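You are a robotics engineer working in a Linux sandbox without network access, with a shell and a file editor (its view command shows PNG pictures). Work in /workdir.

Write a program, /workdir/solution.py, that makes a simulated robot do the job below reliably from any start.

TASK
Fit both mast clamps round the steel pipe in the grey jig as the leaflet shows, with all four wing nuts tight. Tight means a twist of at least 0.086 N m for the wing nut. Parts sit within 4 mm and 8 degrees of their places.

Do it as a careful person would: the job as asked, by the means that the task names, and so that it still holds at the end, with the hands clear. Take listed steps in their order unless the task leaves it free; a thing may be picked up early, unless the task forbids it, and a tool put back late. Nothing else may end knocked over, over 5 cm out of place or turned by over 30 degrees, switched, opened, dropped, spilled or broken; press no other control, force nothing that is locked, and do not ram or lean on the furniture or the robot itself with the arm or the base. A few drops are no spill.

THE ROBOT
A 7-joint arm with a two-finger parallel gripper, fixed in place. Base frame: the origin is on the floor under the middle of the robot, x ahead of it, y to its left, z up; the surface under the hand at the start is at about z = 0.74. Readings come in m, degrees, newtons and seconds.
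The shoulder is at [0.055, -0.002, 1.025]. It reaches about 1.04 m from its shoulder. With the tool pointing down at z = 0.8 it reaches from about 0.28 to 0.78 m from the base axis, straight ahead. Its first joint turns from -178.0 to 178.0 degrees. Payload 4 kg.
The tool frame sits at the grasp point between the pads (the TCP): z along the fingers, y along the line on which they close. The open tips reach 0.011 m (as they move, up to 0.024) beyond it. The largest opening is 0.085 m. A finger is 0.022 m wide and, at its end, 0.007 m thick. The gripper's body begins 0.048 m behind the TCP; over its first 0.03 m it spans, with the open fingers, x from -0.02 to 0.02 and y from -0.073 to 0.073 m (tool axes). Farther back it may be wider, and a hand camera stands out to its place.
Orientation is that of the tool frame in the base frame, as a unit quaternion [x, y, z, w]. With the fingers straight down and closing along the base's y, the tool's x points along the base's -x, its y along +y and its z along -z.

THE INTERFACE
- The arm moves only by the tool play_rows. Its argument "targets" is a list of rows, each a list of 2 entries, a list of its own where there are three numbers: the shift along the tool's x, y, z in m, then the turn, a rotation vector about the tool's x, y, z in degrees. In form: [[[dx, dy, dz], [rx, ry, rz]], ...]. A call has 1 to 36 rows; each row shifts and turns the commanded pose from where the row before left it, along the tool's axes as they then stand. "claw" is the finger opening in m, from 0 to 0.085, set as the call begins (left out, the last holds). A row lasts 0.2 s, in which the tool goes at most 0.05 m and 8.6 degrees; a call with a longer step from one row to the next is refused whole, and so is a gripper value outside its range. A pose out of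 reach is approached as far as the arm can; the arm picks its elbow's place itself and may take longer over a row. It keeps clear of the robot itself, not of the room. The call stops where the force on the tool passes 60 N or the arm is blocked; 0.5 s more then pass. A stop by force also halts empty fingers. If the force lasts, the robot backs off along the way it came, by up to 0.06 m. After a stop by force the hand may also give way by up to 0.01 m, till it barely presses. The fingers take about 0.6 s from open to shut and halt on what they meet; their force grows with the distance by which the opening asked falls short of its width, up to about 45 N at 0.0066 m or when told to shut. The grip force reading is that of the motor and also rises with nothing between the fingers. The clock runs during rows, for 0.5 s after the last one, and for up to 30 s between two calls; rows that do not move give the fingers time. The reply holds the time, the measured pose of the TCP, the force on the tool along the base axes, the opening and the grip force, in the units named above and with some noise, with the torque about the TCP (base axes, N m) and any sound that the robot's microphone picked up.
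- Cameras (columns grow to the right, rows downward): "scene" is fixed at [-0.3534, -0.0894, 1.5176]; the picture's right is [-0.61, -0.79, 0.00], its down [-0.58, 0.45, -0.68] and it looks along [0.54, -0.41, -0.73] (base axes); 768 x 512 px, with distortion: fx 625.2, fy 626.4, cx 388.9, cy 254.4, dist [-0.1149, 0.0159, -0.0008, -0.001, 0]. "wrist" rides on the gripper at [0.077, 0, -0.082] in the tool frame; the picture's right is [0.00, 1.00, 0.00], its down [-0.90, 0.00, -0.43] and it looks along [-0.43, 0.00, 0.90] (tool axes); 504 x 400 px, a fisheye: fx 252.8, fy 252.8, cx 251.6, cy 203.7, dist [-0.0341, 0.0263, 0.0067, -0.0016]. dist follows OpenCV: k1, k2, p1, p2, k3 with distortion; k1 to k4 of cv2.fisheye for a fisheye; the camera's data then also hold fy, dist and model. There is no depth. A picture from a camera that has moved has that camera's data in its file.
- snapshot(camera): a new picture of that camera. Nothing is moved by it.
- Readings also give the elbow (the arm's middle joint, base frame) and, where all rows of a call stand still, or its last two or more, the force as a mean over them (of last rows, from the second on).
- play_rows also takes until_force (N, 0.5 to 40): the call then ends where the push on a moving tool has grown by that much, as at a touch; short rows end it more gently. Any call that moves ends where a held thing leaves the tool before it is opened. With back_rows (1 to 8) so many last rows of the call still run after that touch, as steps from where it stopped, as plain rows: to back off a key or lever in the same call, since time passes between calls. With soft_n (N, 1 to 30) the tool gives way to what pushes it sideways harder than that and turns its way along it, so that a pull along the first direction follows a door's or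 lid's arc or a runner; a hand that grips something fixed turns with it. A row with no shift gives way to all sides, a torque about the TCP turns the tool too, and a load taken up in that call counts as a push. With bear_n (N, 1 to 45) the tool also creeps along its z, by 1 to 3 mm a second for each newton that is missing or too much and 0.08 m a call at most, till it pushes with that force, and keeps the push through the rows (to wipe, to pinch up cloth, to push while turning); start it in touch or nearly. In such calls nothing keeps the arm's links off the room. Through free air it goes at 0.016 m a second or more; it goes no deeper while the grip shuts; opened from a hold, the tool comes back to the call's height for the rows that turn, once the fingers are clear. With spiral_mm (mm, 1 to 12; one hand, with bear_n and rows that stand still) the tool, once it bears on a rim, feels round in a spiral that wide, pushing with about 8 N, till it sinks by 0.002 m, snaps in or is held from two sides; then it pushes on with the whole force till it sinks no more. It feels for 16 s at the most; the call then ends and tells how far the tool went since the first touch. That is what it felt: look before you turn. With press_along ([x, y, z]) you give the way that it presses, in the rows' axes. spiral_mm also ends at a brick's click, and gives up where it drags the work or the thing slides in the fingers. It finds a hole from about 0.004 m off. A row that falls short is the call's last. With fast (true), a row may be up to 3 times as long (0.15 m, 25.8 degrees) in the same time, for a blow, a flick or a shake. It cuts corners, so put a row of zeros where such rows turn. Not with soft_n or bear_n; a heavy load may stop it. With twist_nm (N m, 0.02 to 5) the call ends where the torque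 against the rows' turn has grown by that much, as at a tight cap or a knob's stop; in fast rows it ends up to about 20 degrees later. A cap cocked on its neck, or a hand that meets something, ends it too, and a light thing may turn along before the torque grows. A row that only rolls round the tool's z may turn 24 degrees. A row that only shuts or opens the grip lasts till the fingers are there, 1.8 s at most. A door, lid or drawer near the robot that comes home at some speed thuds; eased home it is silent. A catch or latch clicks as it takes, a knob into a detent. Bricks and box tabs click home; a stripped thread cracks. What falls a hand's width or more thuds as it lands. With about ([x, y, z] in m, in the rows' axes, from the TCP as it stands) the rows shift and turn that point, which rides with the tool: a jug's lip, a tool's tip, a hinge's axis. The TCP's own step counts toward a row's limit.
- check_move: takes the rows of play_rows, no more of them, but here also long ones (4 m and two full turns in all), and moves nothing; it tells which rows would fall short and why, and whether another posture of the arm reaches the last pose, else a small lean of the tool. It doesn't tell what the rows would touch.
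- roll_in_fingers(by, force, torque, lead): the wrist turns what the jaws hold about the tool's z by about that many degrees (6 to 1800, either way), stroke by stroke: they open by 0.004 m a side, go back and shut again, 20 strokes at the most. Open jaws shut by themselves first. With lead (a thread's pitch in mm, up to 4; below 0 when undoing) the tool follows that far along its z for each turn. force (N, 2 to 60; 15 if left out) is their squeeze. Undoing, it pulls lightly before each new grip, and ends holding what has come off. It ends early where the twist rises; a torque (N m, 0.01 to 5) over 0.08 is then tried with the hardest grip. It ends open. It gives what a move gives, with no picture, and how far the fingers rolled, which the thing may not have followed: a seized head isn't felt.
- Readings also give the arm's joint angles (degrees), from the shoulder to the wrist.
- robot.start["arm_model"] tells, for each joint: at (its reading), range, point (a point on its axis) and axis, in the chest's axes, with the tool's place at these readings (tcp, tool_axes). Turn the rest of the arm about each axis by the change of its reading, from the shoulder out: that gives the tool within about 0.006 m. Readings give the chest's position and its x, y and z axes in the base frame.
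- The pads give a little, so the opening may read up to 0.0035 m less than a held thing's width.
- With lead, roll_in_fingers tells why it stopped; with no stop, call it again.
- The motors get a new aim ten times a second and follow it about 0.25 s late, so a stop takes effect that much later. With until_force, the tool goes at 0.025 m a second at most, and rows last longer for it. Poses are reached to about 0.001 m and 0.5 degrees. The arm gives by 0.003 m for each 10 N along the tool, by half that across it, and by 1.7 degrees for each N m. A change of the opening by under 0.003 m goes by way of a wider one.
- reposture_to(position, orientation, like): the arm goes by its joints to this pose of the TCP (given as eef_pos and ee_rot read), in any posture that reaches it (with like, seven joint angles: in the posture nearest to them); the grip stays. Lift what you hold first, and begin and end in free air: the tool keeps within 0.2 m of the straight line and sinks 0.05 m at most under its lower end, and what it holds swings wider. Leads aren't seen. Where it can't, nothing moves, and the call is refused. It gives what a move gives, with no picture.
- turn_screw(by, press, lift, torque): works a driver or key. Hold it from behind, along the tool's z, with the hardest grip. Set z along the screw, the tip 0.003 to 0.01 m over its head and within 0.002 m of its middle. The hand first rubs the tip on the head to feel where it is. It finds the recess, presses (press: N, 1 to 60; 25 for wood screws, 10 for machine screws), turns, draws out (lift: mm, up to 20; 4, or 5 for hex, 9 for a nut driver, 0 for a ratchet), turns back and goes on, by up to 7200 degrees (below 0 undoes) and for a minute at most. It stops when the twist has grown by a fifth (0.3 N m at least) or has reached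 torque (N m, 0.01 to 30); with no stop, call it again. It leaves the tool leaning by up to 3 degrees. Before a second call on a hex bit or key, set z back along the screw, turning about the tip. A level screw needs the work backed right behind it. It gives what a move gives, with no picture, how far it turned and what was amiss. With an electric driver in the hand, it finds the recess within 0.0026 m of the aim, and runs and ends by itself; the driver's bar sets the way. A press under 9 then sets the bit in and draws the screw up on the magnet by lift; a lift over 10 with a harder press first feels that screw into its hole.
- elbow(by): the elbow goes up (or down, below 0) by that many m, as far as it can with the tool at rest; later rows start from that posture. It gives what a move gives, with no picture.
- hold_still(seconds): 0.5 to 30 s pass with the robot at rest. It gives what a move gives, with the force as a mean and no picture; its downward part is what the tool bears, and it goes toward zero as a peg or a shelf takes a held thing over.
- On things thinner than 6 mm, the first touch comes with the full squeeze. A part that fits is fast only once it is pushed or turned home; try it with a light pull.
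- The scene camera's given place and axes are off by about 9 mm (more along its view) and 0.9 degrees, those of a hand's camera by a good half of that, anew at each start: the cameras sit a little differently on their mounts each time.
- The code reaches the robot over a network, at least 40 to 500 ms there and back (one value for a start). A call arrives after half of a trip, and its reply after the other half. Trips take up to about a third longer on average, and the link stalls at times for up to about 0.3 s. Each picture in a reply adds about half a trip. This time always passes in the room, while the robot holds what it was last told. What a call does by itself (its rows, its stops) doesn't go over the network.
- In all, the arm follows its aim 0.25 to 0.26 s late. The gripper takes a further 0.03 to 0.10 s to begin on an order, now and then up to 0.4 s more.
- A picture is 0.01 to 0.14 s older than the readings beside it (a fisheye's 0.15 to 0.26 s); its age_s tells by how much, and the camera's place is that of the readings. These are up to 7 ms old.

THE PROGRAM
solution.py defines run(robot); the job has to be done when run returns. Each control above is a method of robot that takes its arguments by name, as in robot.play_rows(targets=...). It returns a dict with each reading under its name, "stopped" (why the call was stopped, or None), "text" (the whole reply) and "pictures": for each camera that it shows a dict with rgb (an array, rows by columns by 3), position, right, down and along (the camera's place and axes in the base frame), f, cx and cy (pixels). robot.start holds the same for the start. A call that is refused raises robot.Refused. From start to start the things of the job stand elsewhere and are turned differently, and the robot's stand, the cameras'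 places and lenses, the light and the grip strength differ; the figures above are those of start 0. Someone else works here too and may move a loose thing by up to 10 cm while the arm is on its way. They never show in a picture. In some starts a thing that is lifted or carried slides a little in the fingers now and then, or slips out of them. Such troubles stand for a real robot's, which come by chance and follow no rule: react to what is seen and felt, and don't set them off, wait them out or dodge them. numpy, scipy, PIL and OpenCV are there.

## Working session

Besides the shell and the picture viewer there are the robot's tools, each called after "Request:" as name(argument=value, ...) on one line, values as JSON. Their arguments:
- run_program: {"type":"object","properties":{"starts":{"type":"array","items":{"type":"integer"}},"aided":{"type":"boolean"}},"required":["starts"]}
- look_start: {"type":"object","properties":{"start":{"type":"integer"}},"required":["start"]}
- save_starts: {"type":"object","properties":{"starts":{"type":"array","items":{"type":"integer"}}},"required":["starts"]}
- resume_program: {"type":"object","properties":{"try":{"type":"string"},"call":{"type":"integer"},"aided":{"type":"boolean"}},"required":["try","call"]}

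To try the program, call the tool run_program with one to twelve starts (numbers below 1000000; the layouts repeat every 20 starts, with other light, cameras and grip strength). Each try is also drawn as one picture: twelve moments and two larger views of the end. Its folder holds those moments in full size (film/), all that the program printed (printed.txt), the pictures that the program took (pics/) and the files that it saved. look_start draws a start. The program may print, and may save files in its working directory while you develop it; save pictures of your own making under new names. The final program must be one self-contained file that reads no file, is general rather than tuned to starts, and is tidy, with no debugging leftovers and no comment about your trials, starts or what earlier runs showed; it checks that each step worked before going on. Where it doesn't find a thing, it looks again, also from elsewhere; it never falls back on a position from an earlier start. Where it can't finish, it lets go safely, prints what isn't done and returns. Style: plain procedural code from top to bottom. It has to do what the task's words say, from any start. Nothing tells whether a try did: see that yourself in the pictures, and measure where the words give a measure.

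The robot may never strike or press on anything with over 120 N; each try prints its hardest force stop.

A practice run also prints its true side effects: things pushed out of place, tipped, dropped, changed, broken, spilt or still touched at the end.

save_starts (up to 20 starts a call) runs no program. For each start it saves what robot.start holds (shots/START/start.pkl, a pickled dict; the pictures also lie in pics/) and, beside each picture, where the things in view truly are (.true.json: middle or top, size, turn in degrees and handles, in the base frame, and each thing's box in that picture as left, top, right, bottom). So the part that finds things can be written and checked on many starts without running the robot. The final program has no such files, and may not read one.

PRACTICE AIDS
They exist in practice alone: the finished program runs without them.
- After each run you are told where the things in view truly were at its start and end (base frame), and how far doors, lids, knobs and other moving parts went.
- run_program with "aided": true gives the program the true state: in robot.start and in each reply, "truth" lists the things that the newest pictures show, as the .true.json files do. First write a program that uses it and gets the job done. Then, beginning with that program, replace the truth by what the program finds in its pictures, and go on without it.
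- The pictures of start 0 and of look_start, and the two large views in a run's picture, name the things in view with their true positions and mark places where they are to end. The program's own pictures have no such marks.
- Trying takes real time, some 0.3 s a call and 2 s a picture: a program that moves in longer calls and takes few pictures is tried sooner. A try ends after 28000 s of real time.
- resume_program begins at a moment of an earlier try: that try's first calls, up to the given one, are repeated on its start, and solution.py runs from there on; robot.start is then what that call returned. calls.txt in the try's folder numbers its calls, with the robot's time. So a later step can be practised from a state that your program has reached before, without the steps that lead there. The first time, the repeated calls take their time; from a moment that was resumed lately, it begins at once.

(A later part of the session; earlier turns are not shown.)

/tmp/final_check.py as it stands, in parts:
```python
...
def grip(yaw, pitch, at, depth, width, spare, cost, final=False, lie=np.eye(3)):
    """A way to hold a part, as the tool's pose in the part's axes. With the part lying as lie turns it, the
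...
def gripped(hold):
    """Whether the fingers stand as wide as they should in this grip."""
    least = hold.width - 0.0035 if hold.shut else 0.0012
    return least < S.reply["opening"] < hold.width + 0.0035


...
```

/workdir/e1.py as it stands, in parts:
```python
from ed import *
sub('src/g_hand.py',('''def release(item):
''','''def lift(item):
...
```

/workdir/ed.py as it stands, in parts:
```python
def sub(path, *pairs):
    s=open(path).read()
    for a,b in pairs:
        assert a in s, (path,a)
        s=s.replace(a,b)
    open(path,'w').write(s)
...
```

```bash
cd /workdir && sed -n 1660,2003p /tmp/final_check.py
```

```text
# ---------------------------------------------------------------- U-bolts, pipe and saddles

# For each kind: the height over its place at which it is clear of the assembly, the height from which it is
# felt down, the push that means a touch, and how far short of its place it may stop.
INSERTS = {"bolt": (0.08, 0.05, 6, 0.003), "pipe": (0.09, 0.07, 8, 0.005), "saddle": (0.05, 0.016, 6, 0.003)}
# Where to try, in the jig's axes, when a part does not go in.
OFFSETS = 0.0013 * np.array([0 * X, Y, -Y, X, -X])


def fetch(kind, station):
    """Lifts a loose part in a grip that it can be fitted with, putting it down and taking it anew if need be.
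    Returns it, the number of the goal that suits the grip, and a view past it."""
    for _ in range(8):
        if kind not in S.sought or all(item.place for item in of_kind(kind)):
            search(kind)
        loose_parts = [item for item in of_kind(kind) if not item.place]
        if not loose_parts:
            raise Setback(f"a {kind} was not found")
        item = min(loose_parts, key=lambda item: item.rank + radius(item.p))
        item.rank += 0.3
        views = locate(item)
        if toppled(item) and roll_over(item):
            continue
        goals = [] if kind == "nut" else goals_for(kind, station)
        hold, pose, final = choose(item, goals)
        if hold is None and kind == "nut" and rake_out(item):
            continue
        grasp(item, hold, views)
        lift(item)
        view = check_hold(item)
        if final:
            return item, next((index for index, goal in enumerate(goals) if goal is pose), None), view
        put_down(item, pose, 0.008 if hold.shut else 0.02)
    raise Setback(f"there is no good grip on the {kind}")


def watch_jig(item, p, R, view):
    """Carries a part to near a pose, where the jig shows past it as far as can be, and finds the jig anew."""
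    options = []
    for shift in [0 * X] + [0.06 * heading(a) for a in range(0, 360, 45)]:
        at = drawn_in(p + shift, R)
        moved = SimpleNamespace(lens=view.lens, tcp=at, axes=R @ view.tool.T @ view.axes)
        shown = pick_pixels(view.free, outline(moved, S.jig, EDGES["jig"])[1], cv2.INTER_NEAREST).mean()
        free = reachable(at, R) and clearance([(at, R)], S.reply["opening"]) > 0.01
        options.append((min(shown, 0.7) - 3 * np.linalg.norm(shift) + free, at))
    travel(max(options, key=lambda option: option[0])[1], R)
    follow_jig([check_hold(item)], 0.05)


def insert(kind, station):
    """Fetches a part and lowers it into its place in the jig."""
    clear, start, force, slack = INSERTS[kind]
    item, variant, view = fetch(kind, station)
    p, R = hand_for(item, goals_for(kind, station)[variant])
    watch_jig(item, p + clear * UP, R, view)
    goal = goals_for(kind, station)[variant]
    p, R = hand_for(item, goal)
    travel(drawn_in(p + clear * UP, R), R)
    if kind != "pipe":
        check_hold(item)
    p, R = hand_for(item, goal)
    if not reachable(p, R) or room(p, R, item.hold.width, surroundings(item)) < -0.002:
        raise Setback(f"the {kind} has turned too far in the hand")
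    for offset, yaw in [(0 * X, yaw) for yaw in (0, 3, -3)] + [(offset, 0) for offset in OFFSETS[1:]]:
        p, R = hand_for(item, thing(kind, goal.p + S.jig.R @ offset, spin(yaw * UP) @ goal.R))
        if lower(p, R, start, force) < slack:
            item.place = (kind, station)
            release(item)
            return item
        must(move(np.r_[S.p[:2], p[2] + start], step=0.01))
    raise Setback(f"the {kind} does not go into its place")


def require(item, well):
    """Counts a part as loose again unless it sits well."""
    if not well:
        item.place, item.rank = None, -2
        raise Setback(f"the {item.kind} does not sit right")


def fit_bolt(station):
    bolt = fitted("bolt", station) or insert("bolt", station)
    goal = min(goals_for("bolt", station), key=lambda goal: np.linalg.norm(goal.R - bolt.R))
    bolt.p, bolt.R = goal.p, goal.R
    measure_legs(inspect(bolt, 0.15), bolt, 0.02)
    require(bolt, bolt.score > 0.33)


def pipe_offset(pipe):
    """How far the pipe lies off the jig's middle, in the jig's axes, and the views that show it."""
    views = inspect(pipe, 0.2)
    seen = sharpen(views, pipe)
    pipe.p, pipe.R, pipe.score = seen.p, seen.R, seen.score
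    offset = (pipe.p - S.jig.p - PIPE_AXIS * UP) @ S.jig.R
    return offset, views


def fit_pipe():
    """Lays the pipe into the U-bolts, and shifts it till it is in the middle."""
    pipe = fitted("pipe", 0) or insert("pipe", 0)
    for tolerance in (0.0016, 0.002, 0.0025, 0.003):
        offset, views = pipe_offset(pipe)
        require(pipe, pipe.score > 0.35 and np.linalg.norm(offset[1:]) < 0.004 and abs(offset[0]) < 0.03)
        if abs(offset[0]) < tolerance:
            return
        hold = choose(pipe, [pipe])[0]
        grasp(pipe, hold, views)
        p, R = measured()
        must(nudge(0.005 * UP))
        lower(p - offset[0] * S.jig.R[:, 0], R, 0.005, 8)
        release(pipe)
    raise Setback("the pipe does not stay in the middle")


def check_saddle(station, distance):
    """Makes sure that a saddle sits on its U-bolt, and finds the tips of the legs in its holes."""
    saddle, bolt = fitted("saddle", station), fitted("bolt", station)
    views = inspect(bolt, distance)
    fit_edges(views, saddle, loose(0.002, 0.002, 2, 3))
    offset = saddle.p - goals_for("saddle", station)[0].p
    return views, saddle.score > 0.45 and np.linalg.norm(offset) < 0.004 and saddle.R[2, 2] > np.cos(np.radians(7))


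def fit_saddle(station):
    if not fitted("saddle", station):
        bolt = fitted("bolt", station)
        measure_legs(inspect(bolt, 0.14), bolt, 0.02)
        insert("saddle", station)
    require(fitted("saddle", station), check_saddle(station, 0.15)[1])


# ---------------------------------------------------------------- wing nuts

PITCH, NUT_START = 0.00125, SADDLE_TOP + 0.0064
# The fingers turn a nut by its wings, as a fork this wide and with this much slack, and go back wide open.
FORK, SLACK, WIDE = 0.019, 36, 0.048
SNUG, TIGHT = 0.06, 0.17


def upright_at(tip, twist):
    """Tool axes for working on a leg: straight down, or leaning as little as the reach allows."""
    for lean in range(12):
        R = with_twist(tip, pointing_down(0, lean, azimuth(tip) + 180), twist)
        if reachable(tip + 0.035 * UP, R):
            break
    return with_twist(tip + 0.02 * UP, R, twist)


def leg_tip(station, side):
    bolt = fitted("bolt", station)
    return bolt.p + side * LEG_Y * np.sign(bolt.R[:, 1] @ S.jig.R[:, 1]) * bolt.R[:, 1]


def takes_thread(nut, tip, R):
    """Presses a held nut lightly on a leg's tip and turns it. Tells whether it then holds against a pull."""
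    foot = nut.in_hand.p
    settle(tip + 0.005 * UP - R @ foot, R)
    free = mean_force()
    feel(-0.011 * UP, 3, 0.001)
    must(nudge(-0.0008 * UP))
    roll(290, 0.001, foot, twist_nm=0.15)
    if not gripped(nut.hold):
        raise Setback("the wing nut has slipped out of the hand")
    down = np.r_[S.p[:2], measured()[0][2]]
    must(move(down + 0.0028 * UP))
    pull = (free - mean_force())[2]
    if pull > 1.5:
        must(move(down))
        return True
    must(nudge(0.004 * UP))
    must(roll(twist_at(S.p, S.R) - twist_at(S.p, R), 0, foot))
    return False


def start_nut(station, side):
    """Fetches a wing nut and starts it on a leg. The open hand stays round it."""
    measure_legs(check_saddle(station, 0.13)[0], fitted("bolt", station), 0.008)
    nut = fetch("nut", station)[0]
    for _ in range(3):
        tip = leg_tip(station, side)
        R = upright_at(tip, 150)
        travel(drawn_in(tip + 0.03 * UP - R @ nut.in_hand.p, R), R)
        follow_jig([check_hold(nut)], 0.08)
        if np.linalg.norm(carried(nut).p - leg_tip(station, side) - 0.03 * UP) < 0.012:
            break
    if nut.in_hand.R[2, 2] > -np.cos(np.radians(12)):
        raise Setback("the wing nut has turned too far in the hand")
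    source = nut.p, nut.R
    nut.place = ("nut", station, side)
    nut.p = np.r_[leg_tip(station, side)[:2], S.table + NUT_START]
    for offset in OFFSETS:
        if takes_thread(nut, leg_tip(station, side) + S.jig.R @ offset, R):
            at, S.held = carried(nut), None
            nut.p, nut.R = np.r_[at.p[:2], nut.p[2]], spin(bearing(at.R[:, 0]) * UP)
            must(rest(3, claw=WIDE))
            return nut
    nut.p, nut.R, nut.place = *source, None
    raise Setback("the wing nut does not take the thread")


def fork_pose(nut):
    """The pose in which the fingers, loosely round a nut, just meet its wings; from there it can be turned furthest."""
    R = upright_at(nut.p, 0)
    behind = wrap(bearing(nut.R[:, 0]) - SLACK - bearing(R[:, 0]) - 45, 180) + 45
    R = R @ spin(-behind * UP)
    return nut.p + 0.007 * UP - finger_tip(FORK) * R[:, 2], R


def reach_nut(nut):
    """Brings the open hand round a nut that is on its leg."""
    for _ in range(3):
        p, R = fork_pose(nut)
        travel(p - 0.04 * R[:, 2], R, claw=WIDE)
        follow_jig([look()], 0.08)
        p, R = fork_pose(nut)
        if np.linalg.norm(p - 0.04 * R[:, 2] - S.p) < 0.01:
            break
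    settle(p - 0.018 * R[:, 2], R)
    if feel(0.018 * R[:, 2], 4):
        raise Setback("the fingers met something beside the wing nut")


def stroke(nut, torque, step):
    """Turns a nut by its wings, by half a turn at most. Tells whether the twist rose by this torque."""
    p, R = fork_pose(nut)
    must(roll(twist_at(S.p, S.R) - twist_at(p, R), claw=WIDE, before=2))
    settle(p, R, 0.001)
    degrees = min(180, twist_at(p, R) + 150)
    stopped = roll(degrees, degrees / 360 * PITCH, claw=FORK, before=3, twist_nm=torque, step=step)
    tight = "the torque grew" in (stopped or "")
    if not tight:
        must(stopped, "left the tool")
    turned = (bearing(R[:, 0]) - bearing(measured()[1][:, 0]) + 30) % 360 - 30
    nut.R = spin(-turned * UP) @ nut.R
    nut.p = np.r_[nut.p[:2], max(nut.p[2] - turned / 360 * PITCH, S.table + SADDLE_TOP - 0.002)]
    return tight


def leave_nut():
    must(roll(-12), "left the tool")
    must(rest(2, claw=WIDE))
    must(nudge(-0.03 * S.R[:, 2], 0.015))


def gap_under(nut):
    """How far a nut is from the saddle, going by the turns that it has made."""
    return nut.p[2] - S.table - SADDLE_TOP


def fit_nut(station, side):
    """Runs a nut down: the first of a clamp nearly to the saddle, the second till both are snug."""
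    nut = fitted("nut", station, side)
    if nut:
        reach_nut(nut)
    else:
        nut = start_nut(station, side)
    paired = fitted("nut", station, -side)
    for _ in range(20):
        if gap_under(nut) < (-0.0015 if paired else 0.0006) or stroke(nut, SNUG, 22.5) and gap_under(nut) < 0.002:
            return leave_nut()
    raise Setback("the wing nut does not run down")


def tighten_nut(station, side):
    if not fitted("nut", station, side):
        fit_nut(station, side)
    nut = fitted("nut", station, side)
    reach_nut(nut)
    tight = any(stroke(nut, TIGHT, 8) for _ in range(12))
    leave_nut()
    require(nut, tight)


# ---------------------------------------------------------------- the job

TRIES = 12


def check_assembly():
    if not all(check_saddle(station, 0.17)[1] for station in (1, -1)):
        raise Setback("a saddle does not show in its place")
    if np.linalg.norm(pipe_offset(fitted("pipe", 0))[0]) > 0.004:
        raise Setback("the pipe is off the middle")


def withdraw():
    overview([np.clip(wrap(azimuth(S.p) - S.middle), -20, 20)])


def attempt(step, *arguments):
    """Does a step. After a setback it puts back what it holds, and tries again."""
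    for _ in range(TRIES):
        try:
            if S.held:
                put_down(S.held, S.held, np.inf)
            step(*arguments)
            return True
        except (Setback, S.robot.Refused) as setback:
            print("Setback:", setback)
            back_off()
    return False


def let_go():
    """Lowers what is still in the hand till it touches, and leaves it there."""
    if S.held:
        nudge((S.table - S.p[2]) * UP, 0.004, until_force=3)
        S.held = None
        back_off()


def begin(robot):
    S.robot, S.reply, S.held, S.calibrated, S.table = robot, robot.start, None, False, 0.74
    S.things, S.doubted, S.sought, S.cloth = [], [], set(), np.zeros((0, 4))
    S.top = S.space = -UP[None]
    S.p, S.R = measured()
    learn_arm(robot.start)
    view = make_view(robot.start["pictures"]["wrist"], robot.start)
    S.mount = np.r_[view.axes.T @ view.tool @ CAMERA, 0, 0, 0]
    scene = robot.start["pictures"]["scene"]
    along = np.array(scene["along"])
    S.middle = azimuth(scene["position"] + along * (S.table - scene["position"][2]) / along[2])


def run(robot):
    begin(robot)
    legs = list(product((1, -1), repeat=2))
    steps = [("find the jig and the parts", survey)]
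    steps += [("set a U-bolt into the jig", fit_bolt, station) for station in (1, -1)]
    steps += [("lay the pipe into the U-bolts", fit_pipe)]
    steps += [("set a saddle on a U-bolt", fit_saddle, station) for station in (1, -1)]
    steps += [("run a wing nut down", fit_nut, *leg) for leg in legs]
    steps += [("tighten a wing nut", tighten_nut, *leg) for leg in legs]
    steps += [("make sure that a wing nut is still tight", tighten_nut, *leg) for leg in legs]
    steps += [("look the assembly over", check_assembly)]
    while steps and attempt(*steps[0][1:]):
        steps.pop(0)
    if not attempt(withdraw):
        let_go()
    undone = dict.fromkeys(step[0] for step in steps)
    print("Not done: " + "; ".join(undone) if undone else "Both clamps are fitted and tight.")
```

```bash
cd /workdir && sed -n '1171p;1574p' /tmp/final_check.py && cat ed.py && grep -n "60 \* width" src/e_plan.py && grep -n "return item, next" src/h_job.py && cat sh.sh && cat meas.py
```

```text
            hold = grip(yaw, pitch, at, depth, width, 0.008, 60 * width + 300 * abs(along) + 5 * (depth < deepest), lie=flat.R)
    """Lifts a part that has just been gripped. If it weighs too much, something else has come along, and all is put back."""
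def sub(path, *pairs):
    s=open(path).read()
    for a,b in pairs:
        assert a in s, (path,a)
        s=s.replace(a,b)
    open(path,'w').write(s)
def between(path,a,b,new):
    s=open(path).read(); i=s.index(a); j=s.index(b,i) if b else len(s)
    open(path,'w').write(s[:i]+new+s[j:])
249:            hold = grip(yaw, pitch, at, depth, width, 0.008, 60 * width + 300 * abs(along) + 5 * (depth < deepest), lie=flat.R)
35:            return item, next((index for index, goal in enumerate(goals) if goal is pose), None), view
#!/bin/bash
# sh.sh start [grep-pattern] : show out.txt of the latest run of a start
cut -c1-${W:-170} $(ls -d /workdir/runs/*_start$1 | tail -1)/out.txt | grep -v travel | grep -E "${2:-.}"
import sys,numpy as np
# line: start jig(x y yaw) pipe(x y) saddles(x y)x2 nuts(x y z)x4, in mm
for l in sys.stdin:
    v=np.array(l.split(),float)
    if not len(v): continue
    k,j,a=v[0],v[1:3],np.radians(v[3]); R=np.array([[np.cos(a),-np.sin(a)],[np.sin(a),np.cos(a)]])
    p=(v[4:6]-j)@R; s=(v[6:10].reshape(2,2)-j)@R; n=v[10:].reshape(4,3); n=np.c_[(n[:,:2]-j)@R,n[:,2]]
    s=s-np.sign(s)*[52,0]; n=n-np.sign(n)*[52,28.5,828.7]
    print(int(k),'pipe %.1f'%np.linalg.norm(p),'saddles',np.linalg.norm(s,axis=1).round(1),'nuts',np.linalg.norm(n,axis=1).round(1))
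```

```bash
cd /workdir && cat > /tmp/e.py <<'EOF'
from ed import *
sub('src/e_plan.py',
 ("            hold = grip(yaw, pitch, at, depth, width, 0.008, 60 * width + 300 * abs(along) + 5 * (depth < deepest), lie=flat.R)\n",
  "            cost = 60 * width + 300 * abs(along) + 5 * (depth < deepest)\n            hold = grip(yaw, pitch, at, depth, width, 0.008, cost, lie=flat.R)\n"))
sub('src/g_hand.py',
 ('"""Lifts a part that has just been gripped. If it weighs too much, something else has come along, and all is put back."""',
  '"""Lifts a part that has just been gripped. If it weighs too much, something has come along: all is put back."""'))
EOF
PYTHONPATH=. python /tmp/e.py && python final.py /tmp/final_check.py && python build.py 99 12 && python -c "import ast;ast.parse(open('solution.py').read())" && tail -45 solution.py
```

```text
undefined set()
unused globals set()
long lines []
2004 lines
    steps += [("make sure that a wing nut is still tight", tighten_nut, *leg) for leg in legs]
    steps += [("look the assembly over", check_assembly)]
    steps = steps[:STOP]
    while steps and attempt(*steps[0][1:]):
        steps.pop(0)
    if not attempt(withdraw):
        let_go()
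    undone = dict.fromkeys(step[0] for step in steps)
    print("Not done: " + "; ".join(undone) if undone else "Both clamps are fitted and tight.")


import pickle as _pickle, traceback as _tb
_OUT = open('out.txt', 'w'); _ROWS = open('rows.txt', 'w')
LOG = []; TRUTH = [None]
def log(*a):
    with np.printoptions(precision=4, suppress=True, linewidth=200):
        s = ' '.join(map(str, a)).replace('np.float64', '') + '\n'
    _OUT.write('%.0f p%d ' % (S.reply['time_s'], len(LOG) - 1) + s); _OUT.flush(); _ROWS.write(s)
def note(*a):
    r = S.reply; p, R = measured()
    extra = ' | '.join(l for l in r['text'].split('\n') if l.split(':')[0] not in ('time_s','eef_pos','ee_rot','ft_force','torque','opening','finger_force','joint angles','elbow','chest position','chest axes',"joints allow a turn about the tool's z of"))
    with np.printoptions(precision=4, suppress=True, linewidth=200):
        _ROWS.write(' '.join(map(str, ('   ', r['time_s'], *a, r['eef_pos'], 'e', ((p - S.p) * 1e3).round(1), turn_between(S.R, R).round(1), 'F', r['ft_force'], r['torque'], 'op', r['opening'], 'q', np.round(r['joint angles']).astype(int), posture(p, R).round().astype(int), extra))) + '\n'); _ROWS.flush()
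def keep(shot):
    TRUTH[0] = shot.get('truth')
    pic = dict(shot['pictures']['wrist']); pic.pop('rgb')
    LOG.append(dict(pic=pic, r={k: v for k, v in S.reply.items() if k != 'pictures'}, truth=shot.get('truth'), mount=S.mount.copy(), held=S.held and (S.held.kind, S.held.in_hand.p, S.held.in_hand.R),
                    things=[(t.kind, t.p.copy(), t.R.copy(), t.place) for t in getattr(S, 'things', [])]))
def versus(item):
    name = {'nut': 'wing nut', 'saddle': 'pipe saddle', 'bolt': 'u-bolt', 'pipe': 'short steel pipe'}[item.kind]
    c = item.p + item.R @ {'nut': .0095 * UP, 'saddle': -.012 * UP, 'bolt': -.038 * UP, 'pipe': 0 * UP}[item.kind]
    T = [t for t in TRUTH[0] or [] if t['name'] == name]
    if not T: return ''
    t = min(T, key=lambda t: np.linalg.norm(c - t['centre']))
    return 'vs %s tilt %s' % (((c - t['centre']) * 1e3).round(1), t['tilt'])
_run = run
def run(robot):
    try: _run(robot)
    except Exception:
        log(_tb.format_exc()); print(_tb.format_exc()[-400:])
    _pickle.dump(dict(LOG=LOG, S={k: v for k, v in vars(S).items() if k not in ('robot', 'reply')}), open('log.pkl', 'wb'))
def keep_trials(t): S.trials = t

STOP=99
TRIES=12
```

Request:
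run_program(starts=[110,111,112,113,114,115,116,117,118,119,52])

```text
start 110: the program ran to its end; ended at 1748 s after 865 calls; force stops 0; side effects: none; picture: runs/036_start110/film.png
truly, at the start (base frame, m): grey clamp jig middle [0.591, -0.089, 0.773], turned 0.0 degrees; short steel pipe middle [0.672, 0.115, 0.77], turned -86.0 degrees; u-bolt middle [0.567, 0.16, 0.758], turned -176.0 degrees; pipe saddle middle [0.469, -0.253, 0.752], turned 42.0 degrees; u-bolt middle [0.575, 0.056, 0.758], turned -176.0 degrees; pipe saddle middle [0.677, -0.299, 0.752], turned -81.0 degrees; wing nut middle [0.576, -0.281, 0.75], turned -17.0 degrees; wing nut middle [0.426, -0.519, 0.75], turned 174.0 degrees; wing nut middle [0.466, -0.467, 0.75], turned 109.0 degrees; wing nut middle [0.572, -0.575, 0.75], turned 137.0 degrees; red saddle tray middle [0.627, -0.434, 0.746], turned -90.0 degrees
truly, at the end (base frame, m): grey clamp jig middle [0.591, -0.089, 0.773], turned 0.0 degrees; short steel pipe middle [0.59, -0.089, 0.784], turned 180.0 degrees; u-bolt middle [0.539, -0.089, 0.79], turned 179.0 degrees; pipe saddle middle [0.643, -0.088, 0.807], turned 0.0 degrees; u-bolt middle [0.643, -0.089, 0.79], turned -1.0 degrees; pipe saddle middle [0.539, -0.089, 0.807], turned 180.0 degrees; wing nut middle [0.643, -0.059, 0.828], turned -154.0 degrees; wing nut middle [0.539, -0.06, 0.828], turned 16.0 degrees; wing nut middle [0.643, -0.116, 0.83], turned -52.0 degrees; wing nut middle [0.539, -0.117, 0.829], turned -32.0 degrees; red pipe tray middle [0.616, 0.111, 0.749], turned -86.0 degrees; mast clamps leaflet middle [0.847, -0.155, 0.873], turned -90.0 degrees
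Setback: a move was stopped: stopped in row 1: the held thing left the tool; the commanded pose is now the measured one
Setback: the pipe does not go into its place
Both clamps are fitted and tight.

start 111: the program ran to its end; ended at 1546 s after 919 calls; force stops 0; side effects: none; picture: runs/036_start111/film.png
truly, at the start (base frame, m): grey clamp jig middle [0.523, 0.005, 0.773], turned -18.0 degrees; short steel pipe middle [0.705, 0.076, 0.764], turned 85.0 degrees; u-bolt middle [0.594, 0.355, 0.758], turned -177.0 degrees; pipe saddle middle [0.788, -0.354, 0.752], turned -2.0 degrees; u-bolt middle [0.599, 0.251, 0.758], turned -177.0 degrees; pipe saddle middle [0.701, -0.166, 0.754], turned 177.0 degrees; wing nut middle [0.56, -0.395, 0.75], turned 125.0 degrees; wing nut middle [0.573, -0.231, 0.754], turned -113.0 degrees; wing nut middle [0.664, -0.372, 0.754], turned 24.0 degrees; wing nut middle [0.491, -0.167, 0.75], turned 177.0 degrees; red saddle tray middle [0.658, -0.28, 0.746], turned -90.0 degrees
truly, at the end (base frame, m): grey clamp jig middle [0.523, 0.005, 0.773], turned -18.0 degrees; short steel pipe middle [0.523, 0.005, 0.784], turned -18.0 degrees; u-bolt middle [0.473, 0.021, 0.79], turned 162.0 degrees; pipe saddle middle [0.474, 0.021, 0.807], turned 162.0 degrees; u-bolt middle [0.573, -0.011, 0.79], turned 162.0 degrees; pipe saddle middle [0.573, -0.01, 0.807], turned 162.0 degrees; wing nut middle [0.482, 0.049, 0.828], turned -153.0 degrees; wing nut middle [0.564, -0.036, 0.83], turned -103.0 degrees; wing nut middle [0.464, -0.005, 0.829], turned 75.0 degrees; wing nut middle [0.582, 0.018, 0.827], turned 31.0 degrees; red saddle tray middle [0.658, -0.28, 0.746], turned -90.0 degrees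; mast clamps leaflet middle [0.894, -0.018, 0.873], turned -92.0 degrees
Setback: a move was stopped: stopped in row 15: the held thing left the tool; the commanded pose is now the measured one
Both clamps are fitted and tight.

start 112: the program ran to its end; ended at 1311 s after 800 calls; force stops 0; side effects: none; picture: runs/036_start112/film.png
truly, at the start (base frame, m): grey clamp jig middle [0.437, 0.195, 0.773], turned -56.0 degrees; short steel pipe middle [0.593, 0.471, 0.77], turned -95.0 degrees; u-bolt middle [0.498, 0.532, 0.758], turned 175.0 degrees; pipe saddle middle [0.625, 0.095, 0.752], turned 22.0 degrees; u-bolt middle [0.488, 0.428, 0.758], turned 175.0 degrees; pipe saddle middle [0.592, -0.14, 0.756], turned -123.0 degrees; wing nut middle [0.64, 0.248, 0.75], turned 27.0 degrees; wing nut middle [0.619, 0.196, 0.75], turned 129.0 degrees; wing nut middle [0.676, -0.063, 0.75], turned -73.0 degrees; wing nut middle [0.572, 0.051, 0.75], turned 85.0 degrees; red saddle tray middle [0.558, -0.08, 0.746], turned -90.0 degrees; blue shorts middle [0.682, -0.309, 0.772]
truly, at the end (base frame, m): grey clamp jig middle [0.437, 0.195, 0.773], turned -56.0 degrees; short steel pipe middle [0.438, 0.194, 0.784], turned 124.0 degrees; u-bolt middle [0.408, 0.238, 0.79], turned -56.0 degrees; pipe saddle middle [0.408, 0.238, 0.807], turned 124.0 degrees; u-bolt middle [0.467, 0.152, 0.79], turned -56.0 degrees; pipe saddle middle [0.468, 0.152, 0.807], turned -56.0 degrees; wing nut middle [0.384, 0.222, 0.829], turned 159.0 degrees; wing nut middle [0.445, 0.137, 0.83], turned -68.0 degrees; wing nut middle [0.432, 0.254, 0.829], turned 67.0 degrees; wing nut middle [0.492, 0.169, 0.827], turned -152.0 degrees; mast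 clamps leaflet middle [0.796, 0.297, 0.873], turned -96.0 degrees; red saddle tray middle [0.558, -0.08, 0.746], turned -90.0 degrees; red pipe tray middle [0.539, 0.476, 0.749], turned -95.0 degrees
Both clamps are fitted and tight.

start 113: the program ran to its end; ended at 1865 s after 989 calls; force stops 0; side effects: none; picture: runs/036_start113/film.png
truly, at the start (base frame, m): grey clamp jig middle [0.531, 0.1, 0.773], turned -163.0 degrees; short steel pipe middle [0.671, 0.427, 0.77], turned -89.0 degrees; u-bolt middle [0.57, 0.477, 0.758], turned -179.0 degrees; pipe saddle middle [0.623, -0.121, 0.756], turned -10.0 degrees; u-bolt middle [0.572, 0.373, 0.758], turned -179.0 degrees; pipe saddle middle [0.438, -0.138, 0.752], turned 2.0 degrees; wing nut middle [0.72, 0.22, 0.75], turned -89.0 degrees; wing nut middle [0.724, -0.206, 0.75], turned 33.0 degrees; wing nut middle [0.637, -0.216, 0.754], turned 61.0 degrees; wing nut middle [0.463, -0.039, 0.75], turned -104.0 degrees; red saddle tray middle [0.608, -0.13, 0.746], turned -90.0 degrees; blue shorts middle [0.732, -0.359, 0.772]
truly, at the end (base frame, m): grey clamp jig middle [0.531, 0.1, 0.773], turned -163.0 degrees; short steel pipe middle [0.532, 0.1, 0.784], turned -164.0 degrees; u-bolt middle [0.481, 0.085, 0.79], turned -164.0 degrees; pipe saddle middle [0.482, 0.086, 0.807], turned 16.0 degrees; u-bolt middle [0.581, 0.115, 0.79], turned -164.0 degrees; pipe saddle middle [0.582, 0.116, 0.807], turned 16.0 degrees; wing nut middle [0.489, 0.059, 0.829], turned 164.0 degrees; wing nut middle [0.473, 0.113, 0.828], turned -148.0 degrees; wing nut middle [0.589, 0.089, 0.83], turned 105.0 degrees; wing nut middle [0.573, 0.144, 0.828], turned -179.0 degrees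; red saddle tray middle [0.608, -0.13, 0.746], turned -90.0 degrees; mast clamps leaflet middle [0.846, 0.164, 0.873], turned -92.0 degrees
Setback: a move was stopped: stopped in row 13: the held thing left the tool; the commanded pose is now the measured one
Setback: a move was stopped: stopped in row 10: the held thing left the tool; the commanded pose is now the measured one
Both clamps are fitted and tight.

start 114: the program ran to its end; ended at 1786 s after 989 calls; force stops 0; side effects: none; picture: runs/036_start114/film.png
truly, at the start (base frame, m): grey clamp jig middle [0.318, 0.356, 0.773], turned 131.0 degrees; short steel pipe middle [0.092, 0.527, 0.764], turned 151.0 degrees; u-bolt middle [0.126, 0.684, 0.758], turned -135.0 degrees; pipe saddle middle [0.423, 0.236, 0.754], turned 143.0 degrees; u-bolt middle [0.2, 0.61, 0.758], turned -135.0 degrees; pipe saddle middle [0.678, 0.309, 0.755], turned 131.0 degrees; wing nut middle [0.66, 0.211, 0.754], turned -115.0 degrees; wing nut middle [0.641, 0.098, 0.75], turned -141.0 degrees; wing nut middle [0.51, 0.369, 0.75], turned 82.0 degrees; wing nut middle [0.488, 0.206, 0.75], turned -14.0 degrees; red saddle tray middle [0.593, 0.267, 0.746], turned -45.0 degrees; mast clamps leaflet middle [0.58, 0.614, 0.873], turned -47.0 degrees; blue shorts middle [0.842, 0.193, 0.772]
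truly, at the end (base frame, m): grey clamp jig middle [0.366, 0.417, 0.773], turned 128.0 degrees; short steel pipe middle [0.366, 0.418, 0.784], turned 127.0 degrees; u-bolt middle [0.398, 0.376, 0.79], turned 127.0 degrees; pipe saddle middle [0.334, 0.459, 0.807], turned 127.0 degrees; u-bolt middle [0.335, 0.459, 0.79], turned -53.0 degrees; pipe saddle middle [0.398, 0.376, 0.807], turned 127.0 degrees; wing nut middle [0.421, 0.393, 0.828], turned -82.0 degrees; wing nut middle [0.375, 0.359, 0.829], turned 42.0 degrees; wing nut middle [0.358, 0.476, 0.828], turned 130.0 degrees; wing nut middle [0.312, 0.441, 0.829], turned 41.0 degrees; red saddle tray middle [0.599, 0.255, 0.746], turned -43.0 degrees; mast clamps leaflet middle [0.58, 0.614, 0.873], turned -47.0 degrees
Setback: the jig does not show clearly
Setback: a move was stopped: stopped in row 16: the held thing left the tool; the commanded pose is now the measured one
Setback: there is no way to grip the bolt
Setback: there is no way to grip the bolt
Both clamps are fitted and tight.

start 115: the program ran to its end; ended at 1477 s after 877 calls; force stops 0; side effects: none; picture: runs/036_start115/film.png
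truly, at the start (base frame, m): grey clamp jig middle [0.655, 0.048, 0.773], turned -6.0 degrees; short steel pipe middle [0.798, 0.281, 0.77], turned -73.0 degrees; u-bolt middle [0.686, 0.302, 0.758], turned -163.0 degrees; pipe saddle middle [0.595, -0.252, 0.752], turned -44.0 degrees; u-bolt middle [0.716, 0.203, 0.758], turned -163.0 degrees; pipe saddle middle [0.621, -0.437, 0.752], turned 42.0 degrees; wing nut middle [0.862, -0.118, 0.75], turned 82.0 degrees; wing nut middle [0.729, -0.234, 0.754], turned 83.0 degrees; wing nut middle [0.638, -0.073, 0.75], turned 31.0 degrees; wing nut middle [0.577, -0.166, 0.75], turned -115.0 degrees; red pipe tray middle [0.745, 0.266, 0.749], turned -73.0 degrees
truly, at the end (base frame, m): grey clamp jig middle [0.655, 0.048, 0.773], turned -6.0 degrees; short steel pipe middle [0.655, 0.048, 0.784], turned 174.0 degrees; u-bolt middle [0.603, 0.054, 0.79], turned -7.0 degrees; pipe saddle middle [0.708, 0.043, 0.807], turned -6.0 degrees; u-bolt middle [0.707, 0.043, 0.79], turned -6.0 degrees; pipe saddle middle [0.604, 0.054, 0.807], turned 174.0 degrees; wing nut middle [0.6, 0.026, 0.829], turned 58.0 degrees; wing nut middle [0.704, 0.015, 0.83], turned -21.0 degrees; wing nut middle [0.711, 0.072, 0.828], turned 157.0 degrees; wing nut middle [0.607, 0.083, 0.829], turned 171.0 degrees; red pipe tray middle [0.746, 0.266, 0.749], turned -73.0 degrees
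Setback: a move was stopped: stopped in row 6: the held thing left the tool; the commanded pose is now the measured one
Both clamps are fitted and tight.

start 116: the program ran to its end; ended at 1549 s after 846 calls; force stops 0; side effects: none; picture: runs/036_start116/film.png
truly, at the start (base frame, m): grey clamp jig middle [0.466, 0.215, 0.773], turned 113.0 degrees; short steel pipe middle [0.615, 0.463, 0.77], turned -93.0 degrees; u-bolt middle [0.516, 0.519, 0.758], turned 177.0 degrees; pipe saddle middle [0.585, -0.081, 0.756], turned 158.0 degrees; u-bolt middle [0.512, 0.415, 0.758], turned 177.0 degrees; pipe saddle middle [0.402, -0.162, 0.752], turned 27.0 degrees; wing nut middle [0.605, -0.171, 0.754], turned -142.0 degrees; wing nut middle [0.696, -0.029, 0.75], turned 57.0 degrees; wing nut middle [0.646, 0.119, 0.75], turned 82.0 degrees; wing nut middle [0.413, -0.004, 0.75], turned 146.0 degrees; red saddle tray middle [0.558, -0.08, 0.746], turned -90.0 degrees; mast clamps leaflet middle [0.789, 0.231, 0.873], turned -90.0 degrees; blue shorts middle [0.682, -0.309, 0.772]
truly, at the end (base frame, m): grey clamp jig middle [0.466, 0.215, 0.773], turned 113.0 degrees; short steel pipe middle [0.466, 0.216, 0.784], turned -68.0 degrees; u-bolt middle [0.486, 0.167, 0.79], turned 112.0 degrees; pipe saddle middle [0.486, 0.167, 0.807], turned 112.0 degrees; u-bolt middle [0.446, 0.264, 0.79], turned 113.0 degrees; pipe saddle middle [0.446, 0.264, 0.807], turned 112.0 degrees; wing nut middle [0.472, 0.274, 0.829], turned -172.0 degrees; wing nut middle [0.512, 0.177, 0.829], turned -13.0 degrees; wing nut middle [0.459, 0.156, 0.829], turned -135.0 degrees; wing nut middle [0.42, 0.253, 0.829], turned 49.0 degrees;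 mast clamps leaflet middle [0.789, 0.231, 0.873], turned -90.0 degrees; red saddle tray middle [0.558, -0.08, 0.746], turned -90.0 degrees; red pipe tray middle [0.56, 0.465, 0.749], turned -93.0 degrees
Both clamps are fitted and tight.

start 117: the program ran to its end; ended at 1691 s after 873 calls; force stops 0; side effects: none; picture: runs/036_start117/film.png
truly, at the start (base frame, m): grey clamp jig middle [0.534, -0.016, 0.773], turned -33.0 degrees; short steel pipe middle [0.649, 0.289, 0.77], turned -88.0 degrees; u-bolt middle [0.547, 0.337, 0.758], turned -178.0 degrees; pipe saddle middle [0.659, -0.304, 0.756], turned -70.0 degrees; u-bolt middle [0.551, 0.233, 0.758], turned -178.0 degrees; pipe saddle middle [0.432, -0.189, 0.752], turned 121.0 degrees; wing nut middle [0.691, -0.082, 0.75], turned -179.0 degrees; wing nut middle [0.471, -0.317, 0.75], turned -68.0 degrees; wing nut middle [0.681, -0.155, 0.75], turned -17.0 degrees; wing nut middle [0.747, -0.328, 0.75], turned 39.0 degrees; red pipe tray middle [0.595, 0.287, 0.749], turned -88.0 degrees
truly, at the end (base frame, m): grey clamp jig middle [0.534, -0.016, 0.773], turned -33.0 degrees; short steel pipe middle [0.535, -0.017, 0.784], turned 146.0 degrees; u-bolt middle [0.491, 0.013, 0.79], turned -34.0 degrees; pipe saddle middle [0.491, 0.013, 0.807], turned 146.0 degrees; u-bolt middle [0.578, -0.045, 0.79], turned -34.0 degrees; pipe saddle middle [0.578, -0.045, 0.807], turned 146.0 degrees; wing nut middle [0.562, -0.068, 0.829], turned 16.0 degrees; wing nut middle [0.594, -0.02, 0.828], turned -147.0 degrees; wing nut middle [0.507, 0.038, 0.828], turned 5.0 degrees; wing nut middle [0.475, -0.009, 0.83], turned 72.0 degrees; red saddle tray middle [0.608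, -0.28, 0.746], turned -90.0 degrees; mast clamps leaflet middle [0.842, -0.007, 0.873], turned -92.0 degrees; red pipe tray middle [0.594, 0.287, 0.749], turned -88.0 degrees
Both clamps are fitted and tight.

start 118: the program ran to its end; ended at 1616 s after 870 calls; force stops 0; side effects: none; picture: runs/036_start118/film.png
truly, at the start (base frame, m): grey clamp jig middle [0.593, -0.128, 0.773], turned -90.0 degrees; short steel pipe middle [0.642, 0.185, 0.77], turned -79.0 degrees; u-bolt middle [0.533, 0.217, 0.758], turned -169.0 degrees; pipe saddle middle [0.403, -0.372, 0.752], turned 31.0 degrees; u-bolt middle [0.553, 0.115, 0.758], turned -169.0 degrees; pipe saddle middle [0.623, -0.456, 0.756], turned 88.0 degrees; wing nut middle [0.522, 0.013, 0.75], turned 30.0 degrees; wing nut middle [0.76, -0.327, 0.75], turned 4.0 degrees; wing nut middle [0.47, -0.266, 0.75], turned 45.0 degrees; wing nut middle [0.482, -0.382, 0.75], turned 16.0 degrees; red pipe tray middle [0.588, 0.175, 0.749], turned -79.0 degrees
truly, at the end (base frame, m): grey clamp jig middle [0.659, -0.13, 0.773], turned -91.0 degrees; short steel pipe middle [0.659, -0.129, 0.784], turned 89.0 degrees; u-bolt middle [0.659, -0.077, 0.79], turned -91.0 degrees; pipe saddle middle [0.659, -0.182, 0.807], turned 89.0 degrees; u-bolt middle [0.658, -0.182, 0.79], turned -91.0 degrees; pipe saddle middle [0.66, -0.078, 0.807], turned 89.0 degrees; wing nut middle [0.688, -0.182, 0.828], turned -170.0 degrees; wing nut middle [0.632, -0.077, 0.829], turned 53.0 degrees; wing nut middle [0.631, -0.181, 0.829], turned -2.0 degrees; wing nut middle [0.689, -0.078, 0.828], turned 169.0 degrees; mast clamps leaflet middle [0.825, -0.06, 0.873], turned -89.0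 degrees; red saddle tray middle [0.608, -0.38, 0.746], turned -90.0 degrees; red pipe tray middle [0.588, 0.175, 0.749], turned -79.0 degrees
Setback: the jig does not show clearly
Both clamps are fitted and tight.

start 119: the program ran to its end; ended at 1346 s after 793 calls; force stops 0; side effects: none; picture: runs/036_start119/film.png
truly, at the start (base frame, m): grey clamp jig middle [0.514, -0.013, 0.773], turned 180.0 degrees; short steel pipe middle [0.662, 0.311, 0.77], turned -85.0 degrees; u-bolt middle [0.557, 0.353, 0.758], turned -175.0 degrees; pipe saddle middle [0.666, -0.185, 0.756], turned -90.0 degrees; u-bolt middle [0.566, 0.25, 0.758], turned -175.0 degrees; pipe saddle middle [0.494, -0.27, 0.752], turned 165.0 degrees; wing nut middle [0.704, 0.046, 0.75], turned 60.0 degrees; wing nut middle [0.593, -0.273, 0.754], turned -133.0 degrees; wing nut middle [0.695, -0.229, 0.754], turned -148.0 degrees; wing nut middle [0.591, -0.387, 0.75], turned 167.0 degrees; red pipe tray middle [0.607, 0.306, 0.749], turned -85.0 degrees
truly, at the end (base frame, m): grey clamp jig middle [0.514, -0.013, 0.773], turned 180.0 degrees; short steel pipe middle [0.515, -0.013, 0.784], turned 179.0 degrees; u-bolt middle [0.462, -0.012, 0.79], turned 179.0 degrees; pipe saddle middle [0.462, -0.012, 0.807], turned -1.0 degrees; u-bolt middle [0.566, -0.013, 0.79], turned 179.0 degrees; pipe saddle middle [0.566, -0.013, 0.807], turned 179.0 degrees; wing nut middle [0.565, -0.04, 0.83], turned 148.0 degrees; wing nut middle [0.567, 0.017, 0.827], turned 36.0 degrees; wing nut middle [0.461, -0.041, 0.829], turned -48.0 degrees; wing nut middle [0.463, 0.016, 0.829], turned -150.0 degrees; red saddle tray middle [0.628, -0.23, 0.746],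 turned -90.0 degrees; mast clamps leaflet middle [0.846, 0.052, 0.873], turned -92.0 degrees
Both clamps are fitted and tight.

start 52: the program ran to its end; ended at 1352 s after 822 calls; force stops 0; side effects: none; picture: runs/036_start52/film.png
truly, at the start (base frame, m): grey clamp jig middle [0.437, 0.195, 0.773], turned -55.0 degrees; short steel pipe middle [0.593, 0.471, 0.77], turned -95.0 degrees; u-bolt middle [0.498, 0.532, 0.758], turned 175.0 degrees; pipe saddle middle [0.625, 0.095, 0.752], turned 22.0 degrees; u-bolt middle [0.488, 0.428, 0.758], turned 175.0 degrees; pipe saddle middle [0.592, -0.14, 0.756], turned -123.0 degrees; wing nut middle [0.64, 0.248, 0.75], turned 27.0 degrees; wing nut middle [0.619, 0.196, 0.75], turned 129.0 degrees; wing nut middle [0.676, -0.063, 0.75], turned -73.0 degrees; wing nut middle [0.572, 0.051, 0.75], turned 85.0 degrees; red saddle tray middle [0.558, -0.08, 0.746], turned -90.0 degrees; blue shorts middle [0.682, -0.309, 0.772]
truly, at the end (base frame, m): grey clamp jig middle [0.437, 0.195, 0.773], turned -56.0 degrees; short steel pipe middle [0.436, 0.196, 0.784], turned 124.0 degrees; u-bolt middle [0.407, 0.238, 0.79], turned -57.0 degrees; pipe saddle middle [0.408, 0.238, 0.807], turned 124.0 degrees; u-bolt middle [0.466, 0.152, 0.79], turned -56.0 degrees; pipe saddle middle [0.467, 0.153, 0.807], turned 124.0 degrees; wing nut middle [0.384, 0.223, 0.829], turned 163.0 degrees; wing nut middle [0.444, 0.137, 0.83], turned -21.0 degrees; wing nut middle [0.432, 0.254, 0.828], turned 67.0 degrees; wing nut middle [0.492, 0.169, 0.827], turned -128.0 degrees; mast clamps leaflet middle [0.796, 0.297, 0.873], turned -96.0 degrees; red saddle tray middle [0.558, -0.08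, 0.746], turned -90.0 degrees; red pipe tray middle [0.539, 0.476, 0.749], turned -95.0 degrees
Both clamps are fitted and tight.
```

```bash
cd /workdir && rm -rf src_036 && cp -r src src_036 && python final.py final_036.py >/dev/null && python meas.py <<'EOF'
110 591 -89 0 590 -89 643 -88 539 -89 643 -59 828 539 -60 828 643 -116 830 539 -117 829
111 523 5 -18 523 5 474 21 573 -10 482 49 828 564 -36 830 464 -5 829 582 18 827
112 437 195 -56 438 194 408 238 468 152 384 222 829 445 137 830 432 254 829 492 169 827
113 531 100 -163 532 100 482 86 582 116 489 59 829 473 113 828 589 89 830 573 144 828
114 366 417 128 366 418 334 459 398 376 421 393 828 375 359 829 358 476 828 312 441 829
115 655 48 -6 655 48 708 43 604 54 600 26 829 704 15 830 711 72 828 607 83 829
116 466 215 113 466 216 486 167 446 264 472 274 829 512 177 829 459 156 829 420 253 829
117 534 -16 -33 535 -17 491 13 578 -45 562 -68 829 594 -20 828 507 38 828 475 -9 830
118 659 -130 -91 659 -129 659 -182 660 -78 688 -182 828 632 -77 829 631 -181 829 689 -78 828
119 514 -13 180 515 -13 462 -12 566 -13 565 -40 830 567 17 827 461 -41 829 463 16 829
52 437 195 -56 436 196 408 238 467 153 384 223 829 444 137 830 432 254 828 492 169 827
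EOF
./sh.sh 114 | head -70
```

```text
110 pipe 1.0 saddles [1. 0.] nuts [1.7 0.9 2.  0.6]
111 pipe 0.0 saddles [0.5 1.2] nuts [1.1 2.6 1.3 2.7]
112 pipe 1.4 saddles [0.1 1.9] nuts [0.5 3.  0.5 3.1]
113 pipe 1.0 saddles [1.4 1.5] nuts [1.6 1.2 1.7 1.8]
114 pipe 1.0 saddles [1. 0.] nuts [1.  0.8 1.8 0.8]
115 pipe 0.0 saddles [1.4 0.9] nuts [1.  1.5 1.8 1.5]
116 pipe 1.0 saddles [0.3 1.2] nuts [0.3 1.4 1.1 1.4]
117 pipe 1.4 saddles [0.9 0.8] nuts [0.4 1.2 2.2 2.9]
118 pipe 1.0 saddles [0.9 0.1] nuts [1.7 0.8 1.5 1. ]
119 pipe 1.0 saddles [1. 0.] nuts [2.2 2.5 1.2 1.2]
52 pipe 1.4 saddles [0.1 1.4] nuts [0.9 2.3 0.8 3.1]
0 p-1 ## survey ()
62 p10 calibrated 7 [ 0.0006 -0.03   -0.1055 -0.0053  0.0077  0.0114] [0.3189 0.3564 0.7461] 0.2764563305287711
62 p10 SETBACK the jig does not show clearly
68 p10 ## survey ()
126 p21 calibrated 7 [ 0.0008 -0.033  -0.1005 -0.0029  0.015   0.0058] [0.3663 0.4171 0.7404] 0.7973160442809466
126 p21 survey [('leaflet', [0.583, 0.611, 0.74], (0.83)), ('jig', [0.366, 0.417, 0.74], (0.8)), ('pipe', [0.092, 0.527, 0.764], (0.74)), ('saddle', [0.424, 0.235, 0.766]
126 p21 ## fit_bolt (1,)
155 p23 located bolt [0.2264 0.6371 0.7566] [-1.    0.01 -0.04] 0.83 [0.95 0.96] 
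155 p23 cost 12.3
155 p23 chosen bolt 0.065 True False [ 76.  59.   0.  60.  -2.  62. -30.]
166 p24 before grip bolt 0.93 0.9 
179 p25 hold bolt 0.0646 0.8 0.84 [ 0.1  0.1 -0.3] [-0.   0.8 -0. ] 
185 p25 SETBACK a move was stopped: stopped in row 16: the held thing left the tool; the commanded pose is now the measured one
190 p25 ## fit_bolt (1,)
198 p27 located bolt [0.5567 0.3675 0.7545] [-0.99 -0.06  0.1 ] 0.68 [0.81 0.82] 
207 p29 located bolt [0.5568 0.3681 0.7562] [-0.98 -0.12  0.14] 0.71 [0.87 0.88] 
207 p29 cost inf
207 p29 makeshift inf
207 p29 chosen bolt None None False None
207 p29 SETBACK there is no way to grip the bolt
213 p29 ## fit_bolt (1,)
219 p31 located bolt [0.5567 0.3681 0.7567] [-0.98 -0.13  0.15] 0.72 [0.86 0.88] 
219 p31 cost inf
219 p31 makeshift inf
219 p31 chosen bolt None None False None
219 p31 SETBACK there is no way to grip the bolt
226 p31 ## fit_bolt (1,)
233 p33 located bolt [0.5569 0.368  0.7568] [-0.98 -0.13  0.16] 0.71 [0.86 0.87] 
233 p33 cost 22.6
233 p33 chosen bolt 0.065 True False [ 29.  81.   0.  16. -16. 105. -52.]
244 p34 before grip bolt 0.8 0.68 
257 p35 hold bolt 0.0646 0.8 0.81 [-0.4 -0.  -0.6] [0.  0.1 0. ] 
276 p35 lowered -0.1 [-0.3, 0.3, 0.6]
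284 p35 perch [ 0.014  0.014  0.011 -0.076  0.012  0.012  0.011 -0.014  0.01   0.01   0.008  0.006  0.013  0.013 -0.003 -0.091  0.011  0.011  0.01  -0.033  0.009  0.008  
  0.01   0.009  0.008 -0.047  0.008  0.007  0.006  0.003]
300 p37 located bolt [0.5787 0.0185 0.7429] [-1.  0. -0.] 0.78 [0.9  0.85] 
300 p37 cost 7.6
300 p37 chosen bolt 0.065 True True [  28.   55.    0.  114.   96.   48. -166.]
300 p37 perch [ 0.013  0.014  0.012 -0.076  0.012  0.012  0.011 -0.022  0.01   0.009  0.008  0.005  0.013  0.013  0.009 -0.084  0.011  0.011  0.009 -0.034  0.009  0.008  
  0.01   0.01   0.008 -0.041  0.008  0.007  0.006  0.002]
322 p38 before grip bolt 0.84 0.78 
332 p39 hold bolt 0.0647 0.75 0.8 [-0.  -0.2 -1.3] [ 0.  -0.4 -0. ] 
335 p39 perch [ 0.013  0.013 -0.057 -0.159  0.011  0.011 -0.008 -0.1    0.01   0.008  0.007 -0.064  0.012  0.012 -0.078 -0.169  0.01   0.01  -0.03  -0.114  0.008  0.007 -
  0.009  0.008 -0.051 -0.123  0.007  0.006 -0.021 -0.083]
348 p40 hold bolt 0.0647 0.55 0.9 [-0.2 -0.1 -1.7] [ 0.  -6.3  0. ] 
348 p40 jig [ 0.2 -0.1  0. ] -0.22 0.68 0.68
352 p41 hold bolt 0.0647 0.89 0.88 [0.1 0.  0.3] [ 0.  -0.3  0. ] 
358 p41 lowered 1.4 [0.1, 1.1, -0.3]
369 p43 jig [-0.   0.1  0. ] -0.06 0.87 0.87
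369 p43 legs [52.7  0.8 87.8] [-0.     0.012  1.   ] 0.74 
369 p43 ## fit_bolt (-1,)
380 p45 located bolt [0.1529 0.711  0.7567] [-1.   -0.01 -0.03] 0.8 [0.95 0.94] 
380 p45 cost 10.6
380 p45 chosen bolt 0.065 True False [ 87.  63.   0.  54.   7.  58. 134.]
396 p46 before grip bolt 0.95 0.95 
410 p47 hold bolt 0.0648 0.94 0.96 [-0.1  0.1 -1.1] [ 0. -1.  0.] 
428 p47 lowered 0.7 [-1.1, 1.2, -0.8]
440 p49 located bolt [0.1697 0.5813 0.7583] [-1.   -0.01  0.01] 0.8 [0.97 0.95] 
440 p49 cost 6.4
440 p49 chosen bolt 0.065 True False [ 83.  50.   0.  87.  24.  29. -58.]
452 p50 before grip bolt 0.96 0.97 
466 p51 hold bolt 0.0648 0.93 0.93 [-0.3 -0.1 -0.1] [-0.   0.4  0. ] 
476 p51 lowered -0.5 [0.1, -0.9, 0.8]
486 p53 located bolt [0.0984 0.6532 0.7578] [-1.   -0.01  0.01] 0.83 [0.96 0.95] 
486 p53 cost 2.7
486 p53 chosen bolt 0.065 True True [ 103.   56.    0.   94.   88.   36. -135.]
486 p53 perch [0.014 0.014 0.012 0.01  0.013 0.013 0.013 0.01  0.01  0.01  0.01  0.01  0.013 0.013 0.01  0.007 0.011 0.011 0.011 0.008 0.009 0.009 0.009 0.008 0.011 0.011
 0.007 0.007 0.005]
499 p54 before grip bolt 0.94 0.9 
509 p55 hold bolt 0.0648 0.94 0.95 [ 1.2  0.1 -1.4] [ 0. -1. -0.] 
```

```bash
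cd /workdir && ./sh.sh 110 | grep -n -i -B12 -A14 "does not go" | cut -c1-170
```

```text
65-429 p39 chosen pipe 0.048 True True [10. 57.  0. 64. -1. 58. 83.]
66-436 p40 before grip pipe 0.82 0.83 
67-448 p41 hold pipe 0.047 0.83 0.88 [-0.4  0.   0.6] [ 0.   0.6 -0. ] 
68-456 p42 hold pipe 0.047 0.61 0.73 [-0.3 -0.2  0.7] [-0.  -0.1  0. ] 
69-456 p42 jig [0.  0.2 0. ] -0.06 0.57 0.55
70-464 p42 lowered 6.8 [0.7, 0.2, -1.5]
71-473 p42 lowered 8.0 [-0.7, 0.9, -1.9]
72-484 p42 lowered 19.1 [-0.1, 1.7, -3.6]
73-494 p42 lowered 6.6 [0.5, -2.5, -2.2]
74-504 p42 lowered 6.5 [1.0, 1.7, -2.4]
75-515 p42 lowered 6.7 [-0.4, 0.2, -1.6]
76-525 p42 lowered 6.6 [0.9, 0.3, -3.3]
77:528 p42 SETBACK the pipe does not go into its place
78-530 p42 ## fit_pipe ()
79-541 p42 lowered 5.9 [-1.3, 0.0, -2.9]
80-552 p44 located pipe [0.6713 0.1147 0.7707] [ 0.01 -0.    1.  ] 0.68 [0.86 0.78] 
81-552 p44 cost 0.0
82-552 p44 chosen pipe 0.048 True True [10. 57.  0. 65. -1. 58. 83.]
83-559 p45 before grip pipe 0.81 0.82 
84-570 p46 hold pipe 0.0475 0.88 0.88 [ 0.2 -0.1  0.2] [-0.  -0.2 -0. ] 
85-578 p47 hold pipe 0.0475 0.24 0.73 [ 0.3 -0.1  3.2] [-0.  -0.6  0. ] 
86-578 p47 jig [0.3 0.4 0. ] -0.09 0.53 0.55
87-588 p47 lowered 0.1 [-0.6, 1.5, 4.6]
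88-601 p49 jig [0.2 0.3 0. ] 0.01 0.83 0.83
89-601 p49 pipe [-1.4 -0.1  0.2] 0.63 
90-601 p49 ## fit_saddle (1,)
91-609 p51 jig [-0.3  0.2  0. ] 0.0 0.84 0.84
```

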